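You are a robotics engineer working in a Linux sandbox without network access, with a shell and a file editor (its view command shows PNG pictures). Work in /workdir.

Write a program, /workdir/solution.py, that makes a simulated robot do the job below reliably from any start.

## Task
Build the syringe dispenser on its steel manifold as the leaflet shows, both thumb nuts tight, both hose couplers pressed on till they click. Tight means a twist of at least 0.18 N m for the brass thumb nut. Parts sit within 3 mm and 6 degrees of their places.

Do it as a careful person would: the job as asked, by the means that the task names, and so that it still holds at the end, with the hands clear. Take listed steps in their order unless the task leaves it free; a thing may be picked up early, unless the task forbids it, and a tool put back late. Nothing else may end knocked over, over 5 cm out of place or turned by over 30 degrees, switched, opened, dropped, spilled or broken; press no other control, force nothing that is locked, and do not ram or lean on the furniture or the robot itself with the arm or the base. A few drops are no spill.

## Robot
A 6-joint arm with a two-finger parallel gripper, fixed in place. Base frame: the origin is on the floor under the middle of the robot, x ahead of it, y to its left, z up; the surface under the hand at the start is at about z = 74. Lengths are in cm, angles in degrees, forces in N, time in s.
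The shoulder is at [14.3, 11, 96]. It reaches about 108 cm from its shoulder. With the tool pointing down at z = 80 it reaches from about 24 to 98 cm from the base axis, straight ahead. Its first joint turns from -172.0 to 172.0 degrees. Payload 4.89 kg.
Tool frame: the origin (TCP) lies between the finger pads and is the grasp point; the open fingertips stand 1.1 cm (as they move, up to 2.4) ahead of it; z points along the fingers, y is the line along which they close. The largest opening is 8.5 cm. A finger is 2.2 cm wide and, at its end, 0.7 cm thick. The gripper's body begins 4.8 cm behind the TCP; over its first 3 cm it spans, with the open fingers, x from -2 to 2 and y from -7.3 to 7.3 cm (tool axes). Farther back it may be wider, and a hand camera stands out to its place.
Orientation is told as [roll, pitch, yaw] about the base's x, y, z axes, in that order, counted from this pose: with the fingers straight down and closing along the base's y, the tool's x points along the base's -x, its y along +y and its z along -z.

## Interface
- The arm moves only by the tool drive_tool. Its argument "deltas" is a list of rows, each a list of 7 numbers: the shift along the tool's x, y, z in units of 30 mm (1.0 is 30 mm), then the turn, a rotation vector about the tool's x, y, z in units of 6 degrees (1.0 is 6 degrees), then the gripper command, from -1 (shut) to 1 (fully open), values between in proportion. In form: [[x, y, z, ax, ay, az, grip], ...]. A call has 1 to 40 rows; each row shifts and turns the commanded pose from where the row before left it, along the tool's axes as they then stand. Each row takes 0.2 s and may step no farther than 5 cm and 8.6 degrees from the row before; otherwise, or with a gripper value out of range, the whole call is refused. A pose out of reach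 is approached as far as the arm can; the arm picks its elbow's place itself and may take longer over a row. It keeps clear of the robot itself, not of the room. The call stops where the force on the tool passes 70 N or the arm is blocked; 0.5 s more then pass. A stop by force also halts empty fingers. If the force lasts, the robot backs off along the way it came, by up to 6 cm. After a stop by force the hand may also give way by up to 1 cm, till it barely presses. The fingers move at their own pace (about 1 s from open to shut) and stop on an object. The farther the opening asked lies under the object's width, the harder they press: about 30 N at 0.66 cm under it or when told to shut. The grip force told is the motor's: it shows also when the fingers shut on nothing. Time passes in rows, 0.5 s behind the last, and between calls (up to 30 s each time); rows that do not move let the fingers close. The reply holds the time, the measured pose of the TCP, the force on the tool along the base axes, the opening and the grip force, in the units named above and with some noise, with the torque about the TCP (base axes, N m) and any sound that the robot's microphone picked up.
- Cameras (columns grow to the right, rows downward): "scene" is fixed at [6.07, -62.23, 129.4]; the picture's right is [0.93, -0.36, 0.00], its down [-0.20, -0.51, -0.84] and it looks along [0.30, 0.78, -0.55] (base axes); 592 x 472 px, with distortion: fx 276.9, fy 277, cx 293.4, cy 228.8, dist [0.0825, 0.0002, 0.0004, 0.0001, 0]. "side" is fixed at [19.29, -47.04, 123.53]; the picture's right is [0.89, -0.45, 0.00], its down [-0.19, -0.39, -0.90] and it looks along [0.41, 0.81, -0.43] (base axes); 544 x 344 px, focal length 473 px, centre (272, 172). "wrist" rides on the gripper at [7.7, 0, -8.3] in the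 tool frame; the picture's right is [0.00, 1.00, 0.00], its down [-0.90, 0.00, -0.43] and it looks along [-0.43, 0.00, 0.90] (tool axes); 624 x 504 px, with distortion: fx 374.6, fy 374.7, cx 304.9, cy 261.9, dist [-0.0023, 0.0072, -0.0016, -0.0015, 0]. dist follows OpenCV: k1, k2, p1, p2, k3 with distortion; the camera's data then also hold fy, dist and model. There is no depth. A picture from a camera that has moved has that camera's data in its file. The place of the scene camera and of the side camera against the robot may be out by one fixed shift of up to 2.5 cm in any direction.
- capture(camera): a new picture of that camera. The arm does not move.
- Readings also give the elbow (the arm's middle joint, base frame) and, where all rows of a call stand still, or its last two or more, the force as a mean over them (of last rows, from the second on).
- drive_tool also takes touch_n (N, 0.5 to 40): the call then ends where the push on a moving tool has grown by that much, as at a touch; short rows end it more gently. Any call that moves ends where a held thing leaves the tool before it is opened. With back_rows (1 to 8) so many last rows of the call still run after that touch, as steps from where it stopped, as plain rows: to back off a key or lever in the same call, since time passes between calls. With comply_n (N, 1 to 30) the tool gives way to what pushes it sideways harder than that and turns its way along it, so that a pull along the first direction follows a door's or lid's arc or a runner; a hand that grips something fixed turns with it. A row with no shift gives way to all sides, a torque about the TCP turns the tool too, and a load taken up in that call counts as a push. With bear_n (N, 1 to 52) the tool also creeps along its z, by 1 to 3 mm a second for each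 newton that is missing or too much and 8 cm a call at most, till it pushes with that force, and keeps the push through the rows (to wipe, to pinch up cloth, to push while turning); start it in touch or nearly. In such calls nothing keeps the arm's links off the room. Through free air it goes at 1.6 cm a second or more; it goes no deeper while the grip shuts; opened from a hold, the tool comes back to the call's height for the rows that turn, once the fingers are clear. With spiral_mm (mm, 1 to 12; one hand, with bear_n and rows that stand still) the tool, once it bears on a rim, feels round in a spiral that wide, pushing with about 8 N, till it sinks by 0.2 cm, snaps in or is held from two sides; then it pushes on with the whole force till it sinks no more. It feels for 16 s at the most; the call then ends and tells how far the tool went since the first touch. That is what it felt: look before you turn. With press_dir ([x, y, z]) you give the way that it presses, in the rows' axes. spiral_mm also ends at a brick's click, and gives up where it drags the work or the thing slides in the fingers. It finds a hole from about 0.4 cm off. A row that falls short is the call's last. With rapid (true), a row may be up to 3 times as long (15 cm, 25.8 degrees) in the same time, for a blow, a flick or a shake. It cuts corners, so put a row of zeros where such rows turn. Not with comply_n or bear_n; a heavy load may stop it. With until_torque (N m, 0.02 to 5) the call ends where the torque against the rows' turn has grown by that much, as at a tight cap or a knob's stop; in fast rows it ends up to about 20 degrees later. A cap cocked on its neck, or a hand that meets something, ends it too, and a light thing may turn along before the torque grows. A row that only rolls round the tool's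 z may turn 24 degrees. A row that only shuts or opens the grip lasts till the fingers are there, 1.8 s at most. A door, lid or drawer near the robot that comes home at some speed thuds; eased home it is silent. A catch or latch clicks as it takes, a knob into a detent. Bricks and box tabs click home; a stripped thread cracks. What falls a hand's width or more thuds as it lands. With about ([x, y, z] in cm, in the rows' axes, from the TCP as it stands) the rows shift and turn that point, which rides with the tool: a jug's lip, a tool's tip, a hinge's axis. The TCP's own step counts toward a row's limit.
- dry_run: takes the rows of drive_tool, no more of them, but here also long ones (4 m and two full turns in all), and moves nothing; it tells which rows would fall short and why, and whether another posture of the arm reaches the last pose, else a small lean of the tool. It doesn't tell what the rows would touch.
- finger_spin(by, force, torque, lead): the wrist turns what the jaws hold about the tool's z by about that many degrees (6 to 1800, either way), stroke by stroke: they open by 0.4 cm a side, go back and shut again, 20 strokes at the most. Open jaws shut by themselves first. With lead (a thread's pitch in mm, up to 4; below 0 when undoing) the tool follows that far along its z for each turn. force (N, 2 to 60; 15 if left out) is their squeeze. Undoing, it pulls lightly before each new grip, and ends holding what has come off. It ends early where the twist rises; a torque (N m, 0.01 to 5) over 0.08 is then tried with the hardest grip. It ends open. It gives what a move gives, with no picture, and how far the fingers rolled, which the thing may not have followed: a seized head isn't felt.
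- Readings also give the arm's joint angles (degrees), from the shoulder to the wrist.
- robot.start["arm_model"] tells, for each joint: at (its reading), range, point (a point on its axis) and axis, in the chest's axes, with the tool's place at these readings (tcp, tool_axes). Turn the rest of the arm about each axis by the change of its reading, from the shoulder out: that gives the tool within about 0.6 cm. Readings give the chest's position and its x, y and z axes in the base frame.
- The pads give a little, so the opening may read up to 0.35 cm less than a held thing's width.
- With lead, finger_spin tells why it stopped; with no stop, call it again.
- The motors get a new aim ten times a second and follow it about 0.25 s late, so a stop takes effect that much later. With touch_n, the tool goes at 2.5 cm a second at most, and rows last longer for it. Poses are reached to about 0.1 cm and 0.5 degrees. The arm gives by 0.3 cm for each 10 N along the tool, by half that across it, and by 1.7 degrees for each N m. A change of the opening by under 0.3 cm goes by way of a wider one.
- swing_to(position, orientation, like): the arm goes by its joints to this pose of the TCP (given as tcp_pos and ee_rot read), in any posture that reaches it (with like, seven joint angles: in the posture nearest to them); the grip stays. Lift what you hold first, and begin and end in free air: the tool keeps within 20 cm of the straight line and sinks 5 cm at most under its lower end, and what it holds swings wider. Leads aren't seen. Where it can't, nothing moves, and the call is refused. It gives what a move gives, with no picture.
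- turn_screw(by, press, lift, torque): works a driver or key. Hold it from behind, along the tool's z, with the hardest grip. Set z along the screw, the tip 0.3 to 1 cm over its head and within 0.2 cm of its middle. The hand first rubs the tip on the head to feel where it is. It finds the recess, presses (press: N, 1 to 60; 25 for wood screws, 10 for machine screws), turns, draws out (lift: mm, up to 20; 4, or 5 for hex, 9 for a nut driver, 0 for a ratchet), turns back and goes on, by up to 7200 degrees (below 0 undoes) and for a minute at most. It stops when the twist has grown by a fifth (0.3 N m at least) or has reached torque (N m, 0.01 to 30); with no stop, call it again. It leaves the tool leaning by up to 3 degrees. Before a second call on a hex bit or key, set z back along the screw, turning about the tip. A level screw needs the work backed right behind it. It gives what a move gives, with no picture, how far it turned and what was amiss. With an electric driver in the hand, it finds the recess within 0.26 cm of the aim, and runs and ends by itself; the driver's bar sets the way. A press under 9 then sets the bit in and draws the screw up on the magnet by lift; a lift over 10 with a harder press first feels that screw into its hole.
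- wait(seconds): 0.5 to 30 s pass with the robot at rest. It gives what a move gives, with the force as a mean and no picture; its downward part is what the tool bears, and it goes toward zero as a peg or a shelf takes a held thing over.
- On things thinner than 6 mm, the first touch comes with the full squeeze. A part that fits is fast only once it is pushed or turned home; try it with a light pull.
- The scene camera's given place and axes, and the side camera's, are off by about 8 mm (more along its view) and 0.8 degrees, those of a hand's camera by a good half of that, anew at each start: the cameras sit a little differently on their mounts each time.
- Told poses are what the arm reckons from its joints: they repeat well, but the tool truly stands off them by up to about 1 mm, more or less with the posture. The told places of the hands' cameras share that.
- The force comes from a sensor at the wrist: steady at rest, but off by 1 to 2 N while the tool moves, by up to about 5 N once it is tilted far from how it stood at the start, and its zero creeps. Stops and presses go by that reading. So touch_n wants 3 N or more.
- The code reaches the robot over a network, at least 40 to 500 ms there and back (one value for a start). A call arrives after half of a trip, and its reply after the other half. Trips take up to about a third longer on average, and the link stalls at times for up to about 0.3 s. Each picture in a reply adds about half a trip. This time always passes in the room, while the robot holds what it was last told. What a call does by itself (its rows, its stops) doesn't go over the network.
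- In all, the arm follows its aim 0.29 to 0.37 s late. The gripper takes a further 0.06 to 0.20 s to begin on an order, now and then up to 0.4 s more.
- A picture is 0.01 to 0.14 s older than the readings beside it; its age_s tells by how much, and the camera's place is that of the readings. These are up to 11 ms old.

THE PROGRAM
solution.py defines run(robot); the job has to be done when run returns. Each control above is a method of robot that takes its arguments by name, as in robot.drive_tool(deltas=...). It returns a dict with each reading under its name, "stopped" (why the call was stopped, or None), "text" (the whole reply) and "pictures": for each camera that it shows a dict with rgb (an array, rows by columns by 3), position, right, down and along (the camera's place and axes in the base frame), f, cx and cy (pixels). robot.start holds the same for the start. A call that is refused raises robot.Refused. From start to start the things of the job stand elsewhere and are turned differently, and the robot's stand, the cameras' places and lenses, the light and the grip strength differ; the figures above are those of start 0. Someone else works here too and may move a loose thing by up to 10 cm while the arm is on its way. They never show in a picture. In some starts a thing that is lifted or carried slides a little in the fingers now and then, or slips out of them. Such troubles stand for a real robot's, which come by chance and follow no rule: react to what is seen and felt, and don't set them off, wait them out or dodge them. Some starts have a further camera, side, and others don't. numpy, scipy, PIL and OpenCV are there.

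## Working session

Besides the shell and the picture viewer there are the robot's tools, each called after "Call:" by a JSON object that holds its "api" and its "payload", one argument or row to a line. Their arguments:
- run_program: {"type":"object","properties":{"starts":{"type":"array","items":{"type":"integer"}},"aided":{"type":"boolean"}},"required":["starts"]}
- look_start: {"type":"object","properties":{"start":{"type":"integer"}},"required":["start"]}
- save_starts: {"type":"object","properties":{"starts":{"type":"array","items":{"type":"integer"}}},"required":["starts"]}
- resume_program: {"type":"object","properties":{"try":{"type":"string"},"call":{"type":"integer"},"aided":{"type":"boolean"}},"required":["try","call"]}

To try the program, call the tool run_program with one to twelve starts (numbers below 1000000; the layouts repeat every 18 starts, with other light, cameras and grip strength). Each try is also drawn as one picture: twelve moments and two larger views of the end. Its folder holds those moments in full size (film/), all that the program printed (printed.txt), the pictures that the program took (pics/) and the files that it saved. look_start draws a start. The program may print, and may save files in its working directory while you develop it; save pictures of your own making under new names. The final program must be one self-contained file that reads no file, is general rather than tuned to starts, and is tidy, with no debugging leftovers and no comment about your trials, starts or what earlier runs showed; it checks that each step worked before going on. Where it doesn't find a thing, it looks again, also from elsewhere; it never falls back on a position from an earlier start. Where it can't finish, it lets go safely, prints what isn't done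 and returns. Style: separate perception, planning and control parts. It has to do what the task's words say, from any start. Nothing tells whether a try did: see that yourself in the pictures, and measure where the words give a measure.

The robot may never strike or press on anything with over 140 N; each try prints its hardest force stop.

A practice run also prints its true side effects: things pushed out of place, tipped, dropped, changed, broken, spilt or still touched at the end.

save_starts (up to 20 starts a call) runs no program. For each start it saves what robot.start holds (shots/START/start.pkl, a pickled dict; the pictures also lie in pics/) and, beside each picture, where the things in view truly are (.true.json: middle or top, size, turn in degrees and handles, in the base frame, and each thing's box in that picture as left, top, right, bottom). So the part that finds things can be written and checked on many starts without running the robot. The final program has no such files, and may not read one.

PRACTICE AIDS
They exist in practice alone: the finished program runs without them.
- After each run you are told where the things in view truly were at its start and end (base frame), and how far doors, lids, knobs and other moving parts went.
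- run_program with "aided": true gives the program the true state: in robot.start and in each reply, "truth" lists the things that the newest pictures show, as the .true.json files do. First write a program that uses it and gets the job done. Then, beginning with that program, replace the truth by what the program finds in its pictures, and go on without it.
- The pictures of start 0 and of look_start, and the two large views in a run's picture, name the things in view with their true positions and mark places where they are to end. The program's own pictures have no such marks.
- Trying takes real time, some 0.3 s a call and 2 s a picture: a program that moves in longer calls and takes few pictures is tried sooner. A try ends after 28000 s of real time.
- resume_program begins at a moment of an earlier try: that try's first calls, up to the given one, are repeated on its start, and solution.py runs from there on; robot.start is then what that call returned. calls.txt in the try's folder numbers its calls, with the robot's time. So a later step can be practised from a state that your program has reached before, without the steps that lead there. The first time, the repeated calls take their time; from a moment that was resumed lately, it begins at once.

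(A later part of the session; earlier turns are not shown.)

```bash
cd /workdir/dev; wc -l src/*; cat src/00_head.py src/10_models.py
```

```text
   21 src/00_head.py
  309 src/10_models.py
  267 src/20_perception.py
  332 src/25_survey.py
  294 src/30_planning.py
  131 src/40_control.py
  388 src/50_job.py
 1742 total
"""Builds the syringe dispenser on its manifold, in the order of the leaflet.

The file has five parts:
  models      shapes of the parts, the fixtures and the hand
  perception  finds those shapes in the pictures of the wrist camera
  planning    chooses grasps, placings and paths that keep clear of the things found
  control     moves the arm, and feels for contacts
  job         the steps of the leaflet, each with its check

Lengths are in cm, angles in degrees, forces in N, torques in N m.
"""
import contextlib
import functools
import itertools
import re
from dataclasses import dataclass, field

import cv2
import numpy as np
from scipy.linalg import block_diag
from scipy.spatial.transform import Rotation
# ======================================================================================
# Models
# ======================================================================================

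TABLE = 74.0
X, Y, Z = np.eye(3)
FINGERS_DOWN = np.diag([-1.0, 1.0, -1.0])
OPEN = 8.5


def unit(v):
    return v / np.maximum(np.linalg.norm(v, axis=-1, keepdims=True), 1e-9)


def turn(vector):
    """The matrix of a rotation vector in degrees (or the matrices of several)."""
    return Rotation.from_rotvec(vector, degrees=True).as_matrix()


def turn_of(matrix):
    return Rotation.from_matrix(matrix).as_rotvec(degrees=True)


def angle_between(a, b):
    return np.degrees(np.arccos(np.clip(unit(a) @ unit(b), -1, 1)))


def turn_onto(a, b):
    """The shortest rotation that takes the direction a to the direction b."""
    axis = np.cross(a, b)
    if np.linalg.norm(axis) < 1e-6:
        axis = np.cross(a, X if abs(a[0]) < 0.9 else Y)
    return turn(unit(axis) * angle_between(a, b))


class Pose:
    def __init__(self, p=(0, 0, 0), R=np.eye(3)):
        self.p, self.R = np.array(p, float), np.array(R, float)

    def __matmul__(self, other):
        return Pose(self.apply(other.p), self.R @ other.R)

    def apply(self, points):
        return np.asarray(points) @ self.R.T + self.p

    def local(self, points):
        return (np.asarray(points) - self.p) @ self.R

    def inverse(self):
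        return Pose(-self.p @ self.R, self.R.T)

    def shifted(self, by):
        return Pose(self.p + by, self.R)

    def twisted(self, twist, pivot):
        """Turned about the pivot by twist[3:], then shifted by twist[:3]."""
        R = turn(twist[3:])
        return Pose(pivot + R @ (self.p - pivot) + twist[:3], R @ self.R)


def circle(r, z, n=8, x=0.0, y=0.0):
    a = np.arange(n) * 2 * np.pi / n
    return np.c_[x + r * np.cos(a), y + r * np.sin(a), np.full(n, float(z))]


def lattice(*axes):
    return np.array(list(itertools.product(*(np.atleast_1d(a) for a in axes))), float)


def line_edge(a, b, n):
    """Points along a straight edge, each followed by the edge's direction."""
    a, b = np.array(a, float), np.array(b, float)
    steps = (np.arange(n)[:, None] + 0.5) / n
    return np.c_[a + steps * (b - a), np.tile(unit(b - a), (n, 1))]


def round_edge(r, z, x=0.0, y=0.0):
    n = int(12 + 20 * r)
    return np.c_[circle(r, z, n, x, y), np.cross(Z, circle(1.0, 0.0, n))]


@dataclass
class Cylinder:
    """Upright in the frame of its thing. 'shows' names the edges worth looking for."""
    r: float
    z0: float
    z1: float
    x: float = 0.0
    y: float = 0.0
    shows: str = "top side foot"

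    def hull(self):
        return np.vstack([circle(self.r, z, 12, self.x, self.y) for z in (self.z0, self.z1)])

    def distance(self, points):
        out = np.hypot(points[..., 0] - self.x, points[..., 1] - self.y) - self.r
        up = np.maximum(self.z0 - points[..., 2], points[..., 2] - self.z1)
        return np.hypot(out.clip(0), up.clip(0)) + np.maximum(out, up).clip(None, 0)

    def hides(self, points, eye):
        ray, start = eye - points + 1e-9, points[:, :2] - (self.x, self.y)
        a, b = (ray[:, :2] ** 2).sum(1), (start * ray[:, :2]).sum(1)
        root = np.sqrt((b * b - a * ((start ** 2).sum(1) - (self.r - 0.01) ** 2)).clip(0))
        ends = (np.array([[self.z0 + 0.02], [self.z1 - 0.02]]) - points[:, 2]) / ray[:, 2]
        enter = np.maximum((-b - root) / a, ends.min(0)).clip(0)
        return enter < np.minimum((-b + root) / a, ends.max(0)).clip(None, 1)

    def edges(self, eye):
        found = [round_edge(self.r, z, self.x, self.y)
                 for name, z in (("top", self.z1), ("foot", self.z0)) if name in self.shows]
        reach = np.hypot(eye[0] - self.x, eye[1] - self.y)
        if "side" in self.shows and reach > 1.5 * self.r:
            towards = np.arctan2(eye[1] - self.y, eye[0] - self.x)
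            for a in towards + np.array([-1, 1]) * np.arccos(self.r / reach):
                x, y = self.x + self.r * np.cos(a), self.y + self.r * np.sin(a)
                count = int(2 + 2.5 * (self.z1 - self.z0))
                found.append(line_edge((x, y, self.z0), (x, y, self.z1), count))
        return found


class Box:
    def __init__(self, x, y, z, shows="top side foot"):
        """Each extent is a pair of bounds, or a half width about zero."""
        bounds = [sorted(e) if np.ndim(e) else (-e, e) for e in (x, y, z)]
        self.low, self.high = np.array(bounds, float).T
        self.shows = shows

    def hull(self):
        return lattice(*zip(self.low, self.high))

    def distance(self, points):
        out = np.maximum(self.low - points, points - self.high)
        return np.linalg.norm(out.clip(0), axis=-1) + out.max(-1).clip(None, 0)

    def hides(self, points, eye):
        ray = eye - points + 1e-9
        a, b = (self.low + 0.02 - points) / ray, (self.high - 0.02 - points) / ray
        return np.minimum(a, b).max(1).clip(0) < np.maximum(a, b).min(1).clip(None, 1)

    def edges(self, eye):
        (x0, y0, z0), (x1, y1, z1) = self.low, self.high
        corners = [(x0, y0), (x1, y0), (x1, y1), (x0, y1)]
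        lines = []
        for a, b in zip(corners, corners[1:] + corners[:1]):
            lines += [("top", (*a, z1), (*b, z1)), ("foot", (*a, z0), (*b, z0)), ("side", (*a, z0), (*a, z1))]
        return [line_edge(a, b, int(min(30, 2 + 1.5 * np.linalg.norm(np.subtract(a, b)))))
                for name, a, b in lines if name in self.shows]


@dataclass(eq=False)
class Kind:
    """A kind of thing. Its frame lies in the middle of its foot, z up.

    marks:  edges drawn on it, such as holes and labels
    probes: (colour, weight, points): where a picture of it has a colour, or lacks it
    convincing: the least merit at which it counts as seen
    """
    name: str
    solids: list
    marks: list = field(default_factory=list)
    probes: list = field(default_factory=list)
    convincing: float = 1.35

    def __post_init__(self):
        self.hull = np.vstack([solid.hull() for solid in self.solids])
        self.middle = (self.hull.min(0) + self.hull.max(0)) / 2
        self.size = np.ptp(self.hull, axis=0)
        self.radius = np.linalg.norm(self.hull - self.middle, axis=1).max()
        self.round = all(isinstance(solid, Cylinder) for solid in self.solids)
        spine = self.size * (Z if self.round else X)
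        self.core = self.middle + np.outer(np.linspace(-0.2, 0.35, 5), spine)

    def edges(self, eye):
        return np.vstack([edge for solid in self.solids for edge in solid.edges(eye)] + self.marks)


class Thing:
    """A thing at a pose: in the base frame, or in the tool frame while it rides with the hand."""

    def __init__(self, kind, pose, riding=False):
        self.kind, self.pose, self.riding = kind, pose, riding

    @property
    def axis(self):
        return self.pose.R[:, 2]

    @property
    def middle(self):
        return self.pose.apply(self.kind.middle)

    @property
    def pivot(self):
        return np.zeros(3) if self.riding else self.middle

    def placed(self, tool):
        """Its pose in the base frame, with the tool at that pose."""
        return tool @ self.pose if self.riding else self.pose

    def distance(self, points):
        local = self.pose.local(points)
        return np.min([solid.distance(local) for solid in self.kind.solids], axis=0)


SPIGOTS = (-5.4, -1.8, 1.8, 5.4)
STUDS = (-9.0, 9.0)
ROW = 1.0
PORTS = {"blue": (-3.6, -2.2), "red": (3.6, -2.2)}
DECK = 2.6
RACK_HOLES = (-6.9, -2.3, 2.3, 6.9)
PEGS = lattice((-5.6, 0.0, 5.6), (-3.0, 3.0), 1.2)


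def border(half_x, half_y, z):
    """Points round a rectangle."""
    return np.vstack([lattice(np.linspace(-half_x, half_x, 7)[1:-1], (-half_y, half_y), z),
                      lattice((-half_x, half_x), np.linspace(-half_y, half_y, 5)[1:-1], z)])


def coupler(colour):
    return Kind(f"{colour} coupler",
                [Cylinder(0.8, 0.0, 1.8), Cylinder(0.33, 1.8, 2.9, shows=""), Cylinder(0.27, 2.9, 3.2, shows="top")],
                probes=[(colour, 1, np.vstack([circle(0.5, 0.5, 4), circle(0.55, 1.3, 6)])),
                        (colour, -1, circle(1.5, 1.0))])


MANIFOLD = Kind(
    "manifold",
    [Box(10.5, 3.6, (0, DECK), shows="top")]
    + [Cylinder(0.34, DECK, DECK + 2.0, x, ROW, "top side") for x in SPIGOTS]
    + [Cylinder(0.26, DECK, 11.2, x, ROW, "top side") for x in STUDS]
    + [Cylinder(0.4, DECK, DECK + 1.0, x, y, "top side") for x, y in PORTS.values()],
    [round_edge(1.13, DECK, x, y) for x, y in PORTS.values()],
    [(colour, 0.3, circle(0.75, DECK, 6, x, y)) for colour, (x, y) in PORTS.items()]
    + [("steel", 0.4, border(9.8, 2.9, DECK)), ("steel", -0.3, border(11.8, 4.9, DECK))],
    convincing=1.1)
RACK = Kind("plunger rack", [Box(9.35, 2.5, (0, 3.3))], [],
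            [("steel", 1, np.vstack([border(8.9, 2.1, z) for z in (0.0, 3.0)])),
             ("steel", -1, np.vstack([border(10.3, 3.4, z) for z in (0.0, 3.3)]))], convincing=1.0)
BOARD = Kind("peg board",
             [Box(8.4, 5.4, (0, 1.2))] + [Cylinder(0.3, 1.2, 2.7, x, y, "") for x, y, _ in PEGS], [],
             [("grey", 1, np.vstack([border(7.8, 4.8, 1.2), border(3.0, 1.5, 1.2)])),
              ("grey", -1, border(9.3, 6.3, 1.0))], convincing=1.1)
REST = Kind("rest",
            [Box(4.9, 6.0, (0, 0.5), shows="top")] + [Box((x - 0.35, x + 0.35), 6.0, (0.5, 1.6)) for x in (-3.5, 3.5)],
            [], [("grey", 1, lattice((-4.3, -2, 0, 2, 4.3), (-1, 0, 1), 0.5)),
                 ("bare", -1, lattice((-4.3, 0, 4.3), (-5.4, -3.5, 3.5, 5.4), 0.5)),
                 ("grey", -1, border(5.8, 7.0, 0.5))], convincing=1.1)
LEAFLET = Kind("leaflet", [Box(21.0, (0, 0.3), (0, 29.7))], [],
               [("paper", 1, lattice(np.linspace(-20.2, 20.2, 12), 0, (0.8, 2.0))),
                ("bare", -1, lattice(np.linspace(-20.2, 20.2, 12), 0, (0.8, 4.0))),
                ("paper", -0.5, lattice(np.linspace(-20, 20, 10), -0.6, -0.9)),
                ("paper", -0.5, lattice((-22, 22), 0, (0.8, 2.0, 4.0)))])
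LEAFLET_LEAN = 30.0

RING = Kind("seal ring", [Cylinder(0.95, 0.0, 1.0)], [round_edge(0.43, 1.0)],
            [("black", 1, circle(0.62, 0.6)), ("black", -1, circle(1.6, 0.5))])
BARREL = Kind("barrel", [Cylinder(0.89, 0.0, 5.58), Cylinder(0.67, 5.58, 6.3, shows="top side")],
              [round_edge(0.55, 6.3)],
              [("amber", 1, np.vstack([circle(0.35, z, 3) for z in (0.6, 1.7, 2.8, 3.9, 5.0)])),
               ("amber", -1, np.vstack([circle(1.7, z, 6) for z in (1.5, 4.0)])),
               ("steel", 0.25, circle(0.5, 6.0, 4))], convincing=1.25)
SLEEVE = Kind("spacer sleeve", [Cylinder(0.8, 0.0, 6.6)], [round_edge(0.35, 6.6)],
              [("white", 1, np.vstack([circle(0.45, z, 3) for z in (1.0, 2.3, 3.6, 4.9, 6.2)])),
               ("white", -1, np.vstack([circle(1.6, z, 6) for z in (2.0, 5.0)]))], convincing=1.15)
PLUNGER = Kind("plunger",
               [Cylinder(0.38, 0.03, 4.0, shows="side foot"), Cylinder(0.79, 4.05, 5.38),
                Cylinder(0.28, 5.38, 6.66, shows="top side")], [],
               [("steel", 1, np.vstack([circle(0.45, 4.7, 4), lattice(0, 0, (0.5, 1.5, 2.5, 3.5, 6.0))])),
                ("steel", -1, np.vstack([circle(1.0, 1.0, 4), circle(1.6, 4.7, 6)]))], convincing=1.15)
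NUT = Kind("thumb nut", [Cylinder(0.8, 0.0, 0.5, shows=""), Cylinder(1.3, 0.5, 1.4, shows="top side")],
           [round_edge(0.6, 1.4), round_edge(0.3, 1.4)],
           [("brass", 1, circle(0.95, 1.2)), ("brass", -1, circle(2.0, 1.0))])
PLATE = Kind("clamp plate", [Box(10.5, 1.6, (0, 0.6))],
             [round_edge(0.74, 0.6, x) for x in SPIGOTS] + [round_edge(0.365, 0.6, x) for x in STUDS],
             [("blue", 1, lattice((-10, -7.3, -3.6, 0, 3.6, 7.3, 10), (-1.1, 1.1), 0.5)),
              ("blue", -1, border(11.3, 2.4, 0.5))])
BAR = Kind("drive bar", [Box(6.6, 1.1, (0, 1.0))], [round_edge(0.385, 1.0, x) for x in SPIGOTS],
           [("orange", 1, lattice((-6.2, -3.6, 0, 3.6, 6.2), (-0.65, 0.65), 0.8)),
            ("orange", -1, border(7.4, 1.9, 0.8))])
COUPLERS = {colour: coupler(colour) for colour in PORTS}


def fingertip(gap):
    """How far the fingertips stand ahead of the TCP: they swing on links as they close."""
    return 2.44 - 5.7 + np.sqrt(5.7 ** 2 - (gap / 2 - 0.55) ** 2)


def hand(gap):
    """The gripper at an opening, with its camera, in the tool frame."""
    tip, inner = fingertip(gap), gap / 2
    solids = [Box(2.0, 6.3 + 0.12 * gap, (-9.0, -5.3), ""), Box(3.8, 3.8, (-14.2, -9.0), ""),
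              Box((-5.3, -3.0), 2.0, (-12.0, -7.8), "")]
    marks, dark, light = [], [], []
    for side in (-1, 1):
        solids += [Box(1.1, (side * inner, side * (inner + 0.66)), (tip - 3.75, tip), ""),
                   Box(0.75, (side * (inner + 0.66), side * (inner + 1.35)), (tip - 3.75, tip - 0.65), ""),
                   Box(1.5, (side * (inner + 0.2), side * (inner + 3.1)), (tip - 5.5, tip - 3.3), ""),
                   Box(2.0, (side * (0.7 * inner + 0.3), side * (5.6 + 0.2 * gap)), (-5.3, tip - 5.3), "")]
        marks += [line_edge((1.1, side * y, tip - 3.4), (1.1, side * y, tip - 0.5), 14) for y in (inner, inner + 0.66)]
        marks += [line_edge((-1.1, side * inner, tip - 3.0), (-1.1, side * inner, tip - 0.5), 14),
                  line_edge((-0.7, side * inner, tip), (0.7, side * inner, tip), 10)]
        dark += [lattice((-0.85, 0.0, 0.7), side * inner, tip - np.array([0.3, 1.2, 2.2]))]
        light += [lattice(-1.4, side * inner, tip - np.array([0.3, 1.2, 2.2])),
                  lattice((-0.7, 0.0, 0.7), side * inner, tip + 0.35)]
    probes = [("black", 1, np.vstack(dark)), ("black", -1, np.vstack(light))]
    return Thing(Kind("hand", solids, marks, probes), Pose(), riding=True)


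CAMERA_BODY = Box((3.0, 9.8), 1.8, (-12.5, -7.6))
```

```bash
cd /workdir/dev; cat src/20_perception.py
```

```text
# ======================================================================================
# Perception
# ======================================================================================

def ramp(value, start, end):
    """0 at start, 1 at end, and level beyond them."""
    return np.clip((value - start) / (end - start), 0, 1)


def sample(image, pixels, how=cv2.INTER_LINEAR):
    """The values of an image at an array of (column, row) places; zero outside it."""
    flat = pixels.reshape(-1, 2).astype(np.float32)
    padded = np.resize(flat, (-(-len(flat) // 256), 256, 2)) if len(flat) else np.zeros((1, 1, 2), np.float32)
    values = cv2.remap(image, padded, None, how).reshape(padded[..., 0].size, -1)[:len(flat)]
    return values.reshape(pixels.shape[:-1] + image.shape[2:])


def band(value, low, high, soft):
    return ramp(value, low - soft, low + soft) * ramp(value, high + soft, high - soft)


def tint_of(rgb):
    """Red and blue against green, which light and shade leave unchanged."""
    logs = np.log(rgb + 4)
    return logs[..., ::2] - logs[..., 1:2]


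def table_tint(views):
    """The tint of the table: the yellowest one that fills a good share of the pictures."""
    tints = np.vstack([tint_of(view.rgb[::3, ::3])[view.tones[::3, ::3, 0] > 70] for view in views])
    counts = np.histogram2d(*tints.T, bins=160, range=[(-0.8, 0.8)] * 2)[0]
    share = cv2.boxFilter(counts / len(tints), -1, (5, 5), normalize=False)
    peaks = np.argwhere((share == cv2.dilate(share, np.ones((7, 7)))) & (share >= min(0.1, share.max())))
    peak = peaks[np.argmax(peaks[:, 0] - peaks[:, 1])] / 100 - 0.795
    return np.median(tints[(abs(tints - peak) < 0.04).all(1)], axis=0)


def colour_maps(rgb, tint):
    """For each colour name, how well each pixel fits it (0 to 255), judged against the table."""
    u, v = cv2.split(tint_of(rgb) - tint.astype(np.float32))
    depth, hue = np.hypot(u, v), np.degrees(np.arctan2(v, u))
    level = np.log(rgb.mean(2) + 4)
    level -= np.median(level[depth < 0.04]) if (depth < 0.04).mean() > 0.02 else 5.0
    cool = 5.0 * v - 2.1 * u
    neutral = band(cool, 0.5, 2.0, 0.12) * ramp(abs(0.92 * u + 0.38 * v), 0.12, 0.07)
    maps = {"bare": ramp(depth, 0.1, 0.06) * ramp(level, -1.0, -0.7),
            "black": ramp(level, -0.65, -0.95) * ramp(depth, 0.45, 0.3),
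            "steel": neutral * ramp(level, -0.9, -0.7),
            "grey": neutral * ramp(cool, 0.75, 1.0) * band(level, -1.1, 0.0, 0.12),
            "white": neutral * ramp(level - 0.8 * (cool - 0.8), -0.35, -0.1),
            "paper": band(cool, 0.35, 1.5, 0.1) * ramp(level, -0.15, 0.05),
            "blue": ramp(cool, 2.2, 3.4),
            "red": ramp(depth, 0.3, 0.6) * band(hue, -18, 25, 6),
            "orange": ramp(depth, 0.6, 0.8) * band(hue, -55, -22, 5),
            "amber": band(depth, 0.13, 0.8, 0.05) * band(hue, -63, -5, 5) * ramp(level, 0.1, -0.1),
            "brass": ramp(depth, 0.15, 0.3) * band(hue, -115, -66, 4)}
    maps["amber"] *= 1 - cv2.dilate(np.maximum(maps["orange"], maps["red"]), np.ones((5, 5)))
    return {name: (255 * fit).astype(np.uint8) for name, fit in maps.items()}


class Camera:
    """The wrist camera: its pose in the tool frame, as told and as measured, and its colour cast."""

    def __init__(self, picture, tool):
        self.told = tool.inverse() @ self.told_pose(picture)
        self.pose = self.told
        self.table_tint = None

    @staticmethod
    def told_pose(picture):
        axes = np.array([picture["right"], picture["down"], picture["along"]]).T
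        return Pose(picture["position"], Rotation.from_matrix(axes).as_matrix())

    @property
    def pivot(self):
        return self.pose.p


class View:
    """One picture, freed of distortion, with the tool's pose and what rode with the tool."""

    def __init__(self, picture, camera, gap, held=None):
        self.camera = camera
        self.tool = camera.told_pose(picture) @ camera.told.inverse()
        self.hand = hand(gap)
        self.riders = [self.hand] + ([held] if held else [])
        self.K = np.array([[picture["f"], 0, picture["cx"]], [0, picture.get("fy", picture["f"]), picture["cy"]], [0, 0, 1]])
        self.size = picture["rgb"].shape[1::-1]
        maps = cv2.initUndistortRectifyMap(self.K, np.array(picture.get("dist", np.zeros(5))), None, self.K, self.size, cv2.CV_32FC1)
        rgb = cv2.remap(picture["rgb"].astype(np.float32), *maps, cv2.INTER_CUBIC, borderMode=cv2.BORDER_REPLICATE)
        self.rgb = cv2.GaussianBlur(rgb.clip(0, 255), (0, 0), 0.6)
        red, green, blue = cv2.split(self.rgb)
        self.tones = np.dstack([(red + green + blue) / 3, 1.2 * (red - green), 1.2 * (blue - (red + green) / 2)])
        dx, dy = (cv2.Sobel(self.tones, -1, *order, scale=0.125) for order in ((1, 0), (0, 1)))
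        self.slopes = cv2.GaussianBlur(np.dstack([(dx * dx).sum(2), (dx * dy).sum(2), (dy * dy).sum(2)]), (0, 0), 0.8)

    def colours(self):
        return colour_maps(self.rgb, self.camera.table_tint)

    @property
    def eye(self):
        return self.tool @ self.camera.pose

    def project(self, points):
        local = self.eye.local(points) @ self.K.T
        return local[..., :2] / local[..., 2:].clip(0.5)

    def inside(self, pixels, margin=5):
        return ((pixels > margin) & (pixels < np.array(self.size) - margin - 1)).all(-1)

    def hidden(self, points, things):
        """Which of these points lie behind one of the things."""
        eye = self.eye.p
        rays = unit(points - eye)
        hidden = np.zeros(len(points), bool)
        for thing in things:
            pose = thing.placed(self.tool)
            if np.linalg.norm(np.cross(rays, pose.apply(thing.kind.middle) - eye), axis=1).min() < thing.kind.radius:
                for solid in thing.kind.solids:
                    hidden |= solid.hides(pose.local(points), pose.local(eye))
        return hidden

    def covered(self, things, margin):
        """The pixels that these things cover."""
        mask = np.zeros(self.size[::-1], np.uint8)
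        for thing in things:
            for solid in thing.kind.solids:
                corners = self.project(thing.placed(self.tool).apply(solid.hull()))
                cv2.fillConvexPoly(mask, cv2.convexHull(corners.clip(-2e4, 2e4).round().astype(np.int32)), 1)
        return cv2.dilate(mask, np.ones((2 * margin + 1,) * 2)) > 0


class Outline:
    """The edges of a thing that a view should show, and where it does show edges."""

    def __init__(self, view, thing, others):
        self.view, self.thing = view, thing
        pose = thing.placed(view.tool)
        edges = thing.kind.edges(pose.local(view.eye.p))
        points = pose.apply(edges[:, :3])
        pixels = view.project(points)
        along = view.project(points + 0.01 * edges[:, 3:] @ pose.R.T) - pixels
        blockers = dict.fromkeys([thing, *view.riders, *others])
        seen = view.inside(pixels) & ~view.hidden(points, blockers)
        seen &= np.linalg.norm(along, axis=1) * np.linalg.norm(points - view.eye.p, axis=1) > 0.002 * view.K[0, 0]
        self.points, self.pixels, self.along = edges[seen, :3], pixels[seen], unit(along[seen])
        self.normals = self.along[:, ::-1] * (-1, 1)

    def match(self, reach):
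        """Looks across each edge, up to reach pixels, for the nearest clear step in tone."""
        steps = np.arange(-reach - 1.5, reach + 1.51, 0.5)
        across = self.pixels[:, None] + steps[:, None] * self.normals[:, None]
        profile = sum(sample(self.view.tones, across + k * self.along[:, None], cv2.INTER_CUBIC) for k in (-1, 0, 1)) / 3
        slope = np.linalg.norm(profile[:, 2:] - profile[:, :-2], axis=2)
        before, here, after, steps = slope[:, :-2], slope[:, 1:-1], slope[:, 2:], steps[2:-2]
        appeal = ((here >= before) & (here > after)) * np.sqrt(here) * np.exp(-0.5 * (steps / reach) ** 2)
        best = np.arange(len(appeal)), appeal.argmax(1)
        bend = np.minimum(before[best] - 2 * here[best] + after[best], -1e-6)
        self.offsets = steps[best[1]] + np.clip(0.25 * (before[best] - after[best]) / bend, -0.5, 0.5)
        self.weights = ramp(here[best], 2.0, 12.0) * (appeal[best] > 0)
        return self

    def misfit(self):
        pixels = self.view.project(self.thing.placed(self.view.tool).apply(self.points))
        return ((pixels - self.pixels) * self.normals).sum(1) - self.offsets


def adjust(sightings, leeway, others=(), reaches=(4, 2.5, 1.5, 1.5)):
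    """Moves things (or the camera) until their edges lie on those of the pictures.

    sightings: pairs of a view and a thing in it
    leeway:    for each body that may move, how far its six pose values are likely to be off,
               or a list of the twists (of likely size) that it may make
    Returns the share of the edges that were found where they should be.
    """
    starts = [(body, body.pose, body.pivot) for body in leeway]
    modes = block_diag(*(np.diag(ways) if np.ndim(ways) == 1 else ways for ways in leeway.values()))
    modes = modes[modes.any(axis=1)]

    def put(values):
        for (body, pose, pivot), twist in zip(starts, (values @ modes).reshape(-1, 6)):
            body.pose = pose.twisted(twist, pivot)

    def misfit(values):
        put(values)
        return np.concatenate([outline.misfit() for outline in outlines])

    values = np.zeros(len(modes))
    for reach in reaches:
        outlines = [Outline(view, thing, others).match(reach) for view, thing in sightings]
        weights = np.concatenate([outline.weights for outline in outlines])
        errors = misfit(values)
        slopes = np.array([misfit(values + 1e-3 * step) - errors for step in np.eye(len(modes))]).T / 1e-3
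        step = np.zeros(len(modes))
        for scale in (reach, reach / 2, reach / 3, reach / 3):
            weighted = slopes.T * weights / (1 + ((errors + slopes @ step) / scale) ** 2)
            step = -np.linalg.solve(weighted @ slopes + np.eye(len(modes)), weighted @ errors + values)
        values = values + step
        errors = misfit(values)
    return (ramp(weights, 0, 0.3) * (abs(errors) < 1.0)).sum() / max(len(errors), 20)


def rate(thing, views, twists, others=()):
    """How well the views bear out the thing's edges and its colours, for each twist of its pose."""
    turns, pivot = turn(twists[:, 3:]), thing.pivot

    def pixels(view, points):
        moved = np.einsum("nij,mj->nmi", turns, thing.pose.apply(points) - pivot) + pivot + twists[:, None, :3]
        return view.project(view.tool.apply(moved) if thing.riding else moved)

    edges, count = np.zeros(len(twists)), 0
    for view in views:
        outline = Outline(view, thing, others)
        nx, ny = outline.normals[::2].T
        slope = (sample(view.slopes, pixels(view, outline.points[::2])) * np.c_[nx * nx, 2 * nx * ny, ny * ny]).sum(2)
        edges += np.sqrt(slope.clip(0) / (slope.clip(0) + 100)).sum(1)
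        count += len(nx)
    colours = np.zeros(len(twists))
    for colour, weight, points in thing.kind.probes:
        total, seen = 0, 0.01
        for view in views:
            placed = thing.placed(view.tool).apply(points)
            blockers = [other for other in (*view.riders, *others) if other is not thing]
            free = view.inside(view.project(placed)) & ~view.hidden(placed, blockers)
            total += sample(view.colours[colour], pixels(view, points[free])).sum(1) / 255
            seen += free.sum()
        colours += weight * total / seen
    return edges / max(count, 10), colours


def settle(thing, views, span, others=()):
    """Moves a thing to the best of a lattice of poses, within span of its six pose values."""
    nearest = min(np.linalg.norm(thing.placed(view.tool).apply(thing.kind.middle) - view.eye.p) for view in views)
    step = 2.5 * nearest / views[0].K[0, 0] * np.repeat([1.0, 57.3 / thing.kind.radius], 3)
    span = np.array(span, float)
    while span.any():
        counts = np.ceil(span / step)
        coarse = np.prod(2 * counts + 1) > 3000
        if coarse:
            counts = np.minimum(counts, (3000 ** (1 / np.count_nonzero(span)) - 1) // 2)
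        twists = lattice(*(np.linspace(-s, s, int(2 * n + 1)) for s, n in zip(span, counts)))
        merit = sum(rate(thing, views, twists, others)) - 0.02 * np.linalg.norm(twists / (span + 1e-9), axis=1)
        thing.pose = thing.pose.twisted(twists[merit.argmax()], thing.pivot)
        span = coarse * np.minimum(1.5 * span / np.maximum(counts, 1), 0.6 * span)


def locate(thing, views, span, others=()):
    """Fits a thing to the views, searching within span; returns the share of its edges found."""
    settle(thing, views, span, others)
    return adjust([(view, thing) for view in views], {thing: np.array(span) / 2}, others)


def calibrate_on_fingers(camera, views):
    """A first measure of where the camera sits, from where it sees the finger pads."""
    pads = views[0].hand
    settle(pads, views, (2.0, 1.5, 2.6, 0, 0, 0))
    camera.pose, pads.pose = camera.pose.shifted(-pads.pose.p), Pose()
    return adjust([(view, view.hand) for view in views], {camera: (0.3, 0.3, 0.3, 0.3, 0.3, 0.3)}, reaches=(5, 3, 2, 1.5))


def calibrate_on_manifold(camera, views, manifold):
    """The camera's pose on the hand, from the pads and from the manifold seen from several sides."""
    settle(manifold, views, (0.8, 0.8, 0, 0, 0, 3))
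    sightings = [(view, thing) for view in views for thing in (manifold, view.hand)]
    leeway = {camera: (0.3, 0.3, 0.3, 1, 1, 1), manifold: (0.5, 0.5, 0.05, 0, 0, 2)}
    return adjust(sightings, leeway, reaches=(8, 6, 4, 3, 2, 1.5, 1.5))
```

```bash
cd /workdir/dev; cat src/25_survey.py
```

```text
def standing(height=0.0, headings=(0,)):
    """Upright poses over the origin."""
    return [Pose((0, 0, height), turn(Z * heading)) for heading in headings]


def lying(kind):
    """Poses of a round part on its side, with its middle over the origin."""
    turns = [turn(Z * heading) @ turn(Y * 90) for heading in range(0, 360, 10)]
    return [Pose(Z * kind.size[0] / 2 - R @ kind.middle, R) for R in turns]


class Evidence:
    """The colours of several views, averaged on level planes over the table.

    Only on the plane that a thing is really in do all views agree on its colour.
    """
    CELL = 0.3

    def __init__(self, views, low, high, level, screens=()):
        self.low, self.level = np.array(low, float), level
        self.shape = tuple(((np.array(high) - self.low) / self.CELL).astype(int))
        self.views, self.layers = views, {}
        self.free = [(~view.covered([*view.riders, *screens], 3)).astype(np.uint8) for view in views]

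    def layer(self, colour, height):
        """Indexed by x, then y. The colour 'seen' counts the views that show each cell."""
        key = colour, round(2 * height) / 2
        if key not in self.layers:
            total = np.zeros(self.shape, np.float32)
            for view, free in zip(self.views, self.free):
                eye, corner = view.eye, (*self.low, self.level + key[1])
                plane = view.K @ np.c_[self.CELL * eye.R[1], self.CELL * eye.R[0], eye.local(corner)]
                image = free if colour == "seen" else view.colours[colour] * free
                total += cv2.warpPerspective(image, plane, self.shape[::-1], flags=cv2.INTER_LINEAR | cv2.WARP_INVERSE_MAP)
            self.layers[key] = total if colour == "seen" else total / 255 / (self.layer("seen", height) + 0.2)
        return self.layers[key]

    def score(self, kind, attitude):
        """How well the kind's probes fit with it in that attitude over each cell."""
        total = np.zeros(self.shape, np.float32)
        for colour, weight, points in kind.probes:
            for point in attitude.apply(points):
                shift = np.round(point[:2] / self.CELL).astype(int)
                here = tuple(slice(max(0, -s), max(0, n - max(0, s))) for s, n in zip(shift, self.shape))
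                there = tuple(slice(max(0, s), max(0, n - max(0, -s))) for s, n in zip(shift, self.shape))
                total[here] += weight / len(points) * self.layer(colour, max(0.0, point[2]))[there]
        return total

    def candidates(self, kind, attitudes, count, least=0.3, taken=()):
        """The places and attitudes that fit best, apart from the ground of the things in 'taken'."""
        best, which = np.full(self.shape, -9, np.float32), np.zeros(self.shape, int)
        for index, attitude in enumerate(attitudes):
            score = self.score(kind, attitude)
            which[score > best] = index
            best = np.maximum(best, score)
        for thing in taken:
            cells = (thing.pose.apply(thing.kind.hull)[:, 1::-1] - self.low[::-1]) / self.CELL
            cv2.fillConvexPoly(best, cv2.convexHull(cells.round().astype(np.int32)), -9)
        found = []
        while len(found) < count and best.max() > least:
            cell = np.unravel_index(best.argmax(), self.shape)
            found.append(Thing(kind, attitudes[which[cell]].shifted((*(self.low + self.CELL * np.array(cell)), self.level))))
            cv2.circle(best, (int(cell[1]), int(cell[0])), int(0.8 * kind.size[:2].min() / self.CELL) + 2, -9, -1)
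        return found

    def table_outline(self):
        """The corners of the bare table top."""
        bare = cv2.morphologyEx((self.layer("bare", 0) > 0.6).astype(np.uint8), cv2.MORPH_OPEN, np.ones((7, 7)))
        patch = max(cv2.findContours(bare, cv2.RETR_EXTERNAL, cv2.CHAIN_APPROX_SIMPLE)[0], key=cv2.contourArea)
        return (self.low + self.CELL * cv2.convexHull(patch)[:, 0, ::-1]).astype(np.float32)


def visibility(thing, view, others):
    """The share of a thing that a view shows."""
    points = 0.8 * thing.pose.apply(thing.kind.hull) + 0.2 * thing.middle
    points = points[::1 + len(points) // 24]
    return np.mean(view.inside(view.project(points)) & ~view.hidden(points, [*view.riders, *others]))


def best_views(thing, views, others, count=7):
    """The views that show the most of a thing, and show it largest."""
    return sorted(views, key=lambda view: -visibility(thing, view, others) ** 2 / np.linalg.norm(view.eye.p - thing.middle))[:count]


def merit(thing, views, others=()):
    """How well the views bear out a thing where it is taken to be: about 1.5 at best."""
    return float(sum(rate(thing, views, np.zeros((1, 6)), others))[0])


def is_seen(thing, share, views, others):
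    """Whether a thing that was fitted with that share of its edges is really there."""
    return share > 0.6 or share > 0.4 and merit(thing, views, others) > 0.9 * thing.kind.convincing


def is_upright(thing):
    return thing.axis[2] > 0.9


def is_racked(thing):
    return thing.kind is PLUNGER and is_upright(thing)


def locate_resting(thing, views, shift, others):
    """Fits a thing that rests on something level, or lies propped up, within shift of its place."""
    if not thing.kind.round:
        return locate(thing, views, (shift, shift, 0, 0, 0, 4 * shift), others)
    if is_upright(thing):
        shift = min(shift, 0.2) if is_racked(thing) else shift
        return locate(thing, views, (shift, shift, 0, 0, 0, 0), others)
    settle(thing, views, (shift, shift, 0, 0, 0, 12 * shift), others)
    leeway = (0.3, 0.3, 0.3, 6, 6, 3) if len(views) > 1 else (0.3, 0.3, 0.02, 0.5, 0.5, 3)
    return adjust([(view, thing) for view in views], {thing: leeway}, others, (5, 4, 3, 2, 1.5))


class Scene:
    """What is known to be on the table."""
    LOOSE = {PLATE: 1, BAR: 1, SLEEVE: 2, BARREL: 4, NUT: 2, COUPLERS["blue"]: 1, COUPLERS["red"]: 1, RING: 4, PLUNGER: 4}

    def __init__(self):
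        self.table = None
        self.level = TABLE
        self.fixtures = {}
        self.loose = []
        self.built = []

    @property
    def manifold(self):
        return self.fixtures.get(MANIFOLD)

    def things(self, but=()):
        return [thing for thing in (*self.fixtures.values(), *self.loose, *self.built) if thing not in but]

    def inland(self, point):
        """How far a point lies inside the table's edge."""
        return cv2.pointPolygonTest(self.table, (float(point[0]), float(point[1])), True)

    def support(self, point):
        """The height of the table, or of the fixture's flat top, at a point."""
        heights = [self.level]
        for kind, fixture in self.fixtures.items():
            block = kind.solids[0]
            if kind is not LEAFLET and (abs(fixture.pose.local(point)[:2]) < block.high[:2]).all():
                heights.append(self.level + block.high[2])
        return max(heights)

    def is_pinned(self, part):
        """Whether another part stands or leans on this one."""
        top = part.pose.apply(circle(0.6, part.kind.size[2]))
        return part.kind is RING and any(other.distance(top).min() < 0.15 for other in self.loose if other is not part)

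    def seat_pose(self, seat):
        return self.manifold.pose @ Pose(seat.place)

    def sight_seat(self, seat, view):
        """The seat's pose, for a part that goes by others which have play on the manifold."""
        goal = self.seat_pose(seat)
        guides = [part for part in self.built if seat.kind is BAR and part.kind is PLUNGER
                  or seat.kind is PLUNGER and part.kind is BARREL and np.hypot(*(part.pose.p - goal.p)[:2]) < 1]
        twins = [Thing(part.kind, part.pose) for part in guides]
        for part, twin in zip(guides, twins):
            adjust([(view, twin)], {twin: (0.06, 0.06, 0, 0, 0, 0)}, self.things([part]), (3, 2, 1.5))
        if not twins:
            return goal
        return Pose((*np.mean([twin.pose.p[:2] for twin in twins], axis=0), goal.p[2]), goal.R)

    def part_on(self, seat, views, but=()):
        """The part on a seat, if the views show one there."""
        part, others = Thing(seat.kind, self.seat_pose(seat)), self.things(but)
        share = adjust([(view, part) for view in views], {part: (0.05, 0.05, 0.15, 0, 0, 0)}, others)
        note('confirm', seat.kind.name, round(share, 2), round(merit(part, views, others), 2), self.manifold.pose.local(part.pose.p) - seat.place)
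        if is_seen(part, share, views, others) and abs(part.pose.p[2] - self.level - seat.place[2]) < 0.4:
            return Thing(seat.kind, self.seat_pose(seat))
        return None

    def move_manifold(self, pose):
        """Takes a new pose for the manifold, with all that is built on it."""
        change = pose @ self.manifold.pose.inverse()
        self.manifold.pose = pose
        for thing in self.built:
            thing.pose = change @ thing.pose

    def rank(self, candidates, views, shift, but=()):
        """Fits each candidate to its best views; returns those on the table, best first, with their merits."""
        ranked, others = [], self.things(but)
        for thing in candidates:
            if self.inland(thing.middle) > -1.0:
                shown = best_views(thing, views, others)
                share = locate_resting(thing, shown, shift, others)
                ranked.append((merit(thing, shown, others) + share * is_racked(thing), thing))
        return sorted(ranked, key=lambda pair: -pair[0])

    def clashes(self, thing, but=()):
        """Whether a thing would take the room of one that is known."""
        core = thing.pose.apply(thing.kind.core)
        return any(other.distance(core).min() < 0.15 for other in self.things(but))

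    def find_fixture(self, kind, attitudes, evidence):
        old = self.fixtures.get(kind)
        taken = [fixture for fixture in self.fixtures.values() if fixture is not old]
        guesses = evidence.candidates(kind, attitudes, 3, 0.1, taken) + ([Thing(kind, old.pose)] if old else [])
        for worth, thing in self.rank(guesses, evidence.views, 1.0, [old]):
            if worth > kind.convincing and not self.clashes(thing, [old, *self.built]):
                if old and kind is MANIFOLD:
                    self.move_manifold(thing.pose)
                else:
                    self.fixtures[kind] = thing
                return True
        return False

    def get_bearings(self, views, low, high):
        """Finds the table, the leaflet and the manifold."""
        evidence = Evidence(views, low, high, self.level)
        self.table = evidence.table_outline()
        leans = [Pose(0.3 * Z, turn(Z * heading) @ turn(-X * LEAFLET_LEAN)) for heading in range(-180, 1, 2)]
        self.find_fixture(LEAFLET, leans, evidence)
        evidence = Evidence(views, low, high, self.level, self.screens())
        return self.find_fixture(MANIFOLD, standing(0, range(0, 360, 4)), evidence)

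    def screens(self):
        return [self.fixtures[LEAFLET]] if LEAFLET in self.fixtures else []

    def survey(self, views, held=None, seat=None):
        """Finds the fixtures anew, and all the parts that are neither built in nor held."""
        self.loose = []
        low, high = self.table.min(0) - 3, self.table.max(0) + 3
        self.get_bearings(views, low, high)
        evidence = Evidence(views, low, high, self.level, self.screens())
        for kind in (BOARD, REST, RACK):
            self.find_fixture(kind, standing(0, range(0, 180, 4)), evidence)
        for kind, total in self.LOOSE.items():
            wanted = total - sum(thing.kind is kind for thing in (*self.built, held) if thing)
            for guesses in (self.usual_guesses, self.fallen_guesses):
                if self.count(kind) < wanted:
                    self.admit(self.rank(guesses(kind, evidence), views, 0.5), wanted)
            if self.count(kind) < wanted and seat and seat.kind is kind:
                self.find_over_seat(seat, views)

    def find_over_seat(self, seat, views):
        """Looks for a part that is on its seat, or on its way down to it."""
        others = self.things()
        part = Thing(seat.kind, self.seat_pose(seat).shifted(seat.depth / 2 * Z))
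        shown = best_views(part, views, others)
        settle(part, shown, (0, 0, seat.depth / 2, 0, 0, 0), others)
        share = adjust([(view, part) for view in shown], {part: (0.05, 0.05, 0.2, 0, 0, 0)}, others)
        if is_seen(part, share, shown, others):
            self.loose.append(part)

    def count(self, kind):
        return sum(thing.kind is kind for thing in self.loose)

    def supported(self, kind, evidence, heights):
        """Upright candidates at those heights, where something is there to stand on."""
        return [thing for height in heights
                for thing in evidence.candidates(kind, standing(height), self.LOOSE[kind] + 3)
                if abs(self.support(thing.pose.p) - self.level - height) < 0.1]

    def usual_guesses(self, kind, evidence):
        if kind is PLUNGER:
            holes = [self.fixtures[RACK].pose.apply((x, 0, 0.5)) for x in RACK_HOLES] if RACK in self.fixtures else []
            return [Thing(kind, Pose(hole)) for hole in holes]
        if not kind.round:
            return evidence.candidates(kind, standing(1.6, range(0, 180, 4)), 1)
        guesses = self.supported(kind, evidence, (0.0, 1.2))
        if kind is SLEEVE and BOARD in self.fixtures:
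            guesses += [Thing(kind, Pose(peg)) for peg in self.fixtures[BOARD].pose.apply(PEGS)]
        if kind is BARREL:
            guesses += evidence.candidates(kind, standing(1.0), 5) + evidence.candidates(kind, lying(kind), 5)
        return guesses

    def fallen_guesses(self, kind, evidence):
        if not kind.round:
            return evidence.candidates(kind, standing(0.0, range(0, 180, 4)), 2)
        return evidence.candidates(kind, lying(kind), self.LOOSE[kind] + 3) + self.supported(kind, evidence, (DECK,))

    def admit(self, ranked, wanted):
        """Takes the convincing ones into the scene. A barrel that stands 1 cm high stands on a ring."""
        for worth, thing in ranked:
            if self.count(thing.kind) >= wanted or worth < thing.kind.convincing:
                continue
            if not is_racked(thing) and self.clashes(thing):
                continue
            self.loose.append(thing)
            floor = self.support(thing.pose.p)
            if thing.kind is BARREL and is_upright(thing) and thing.pose.p[2] - floor > 0.5:
                self.loose.append(Thing(RING, Pose((*thing.pose.p[:2], floor))))

    def has_strangers(self, view, point, radius):
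        """Whether the view shows something on the table near the point that the scene doesn't know of."""
        ground = [p for p in circle(radius, self.level, 16, *point[:2]) if self.inland(p) > 1.5]
        if len(ground) < 3:
            return False
        area = np.zeros(view.size[::-1], np.uint8)
        cv2.fillConvexPoly(area, cv2.convexHull(view.project(np.array(ground)).round().astype(np.int32)), 1)
        scale = view.K[0, 0] / np.linalg.norm(view.eye.p - point)
        odd = area * (view.colours["bare"] < 60) * ~view.covered([*view.riders, *self.things()], int(0.6 * scale))
        return bool(cv2.erode(odd, np.ones((int(0.55 * scale),) * 2), borderValue=0).any())

    def refit_manifold(self, view, shift):
        """Brings the manifold's pose up to date from one view; returns the share of its edges found."""
        probe = Thing(MANIFOLD, self.manifold.pose)
        settle(probe, [view], (shift, shift, 0, 0, 0, 3 * shift), self.built)
        share = adjust([(view, probe)], {probe: (0.2, 0.2, 0, 0, 0, 0.5)}, self.things([self.manifold]))
        if share > 0.45:
            self.move_manifold(probe.pose)
        return share


def track_in_hand(held, view, way):
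    """Updates the pose of the held part in the hand; returns the share of its edges found.

    One view can hardly tell a shift towards the camera, so the part is only sought along 'way'
    (a direction in the tool frame), and as swung between the pads only if that fits far better.
    """
    def fitted(swings):
        twin = Thing(held.kind, held.pose, riding=True)
        view.riders[1:] = [twin]
        steps = lattice(np.linspace(-1.5, 1.5, 61), swings)
        twists = steps @ [[*way, 0, 0, 0], [0, 0, 0, 0, 1, 0]]
        best = np.argmax(rate(twin, [view], twists)[0] - 0.04 * abs(steps[:, 0]))
        twin.pose = twin.pose.twisted(twists[best], twin.pivot)
        sway = np.diag((0, 0.05, 0, 0.1, np.ptp(swings) / 20, 0 if held.kind.round else 0.3))
        return adjust([(view, twin)], {twin: [[*(0.08 * way), 0, 0, 0], *sway]}, reaches=(3, 2, 1.5)), twin.pose

    slid, swung = fitted([0.0]), fitted(np.arange(-30, 31, 2.0))
    note('slid', round(slid[0], 2), slid[1].p - held.pose.p, 'swung', round(swung[0], 2), turn_of(swung[1].R @ slid[1].R.T)[1].round(1))
    if swung[0] > slid[0] + 0.3:
        share, held.pose = swung
    else:
        moved = (slid[1].p - held.pose.p) @ way
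        share, held.pose = slid[0], slid[1].shifted(-moved * way * (abs(moved) < 0.16))
    view.riders[1:] = [held]
    return share
```

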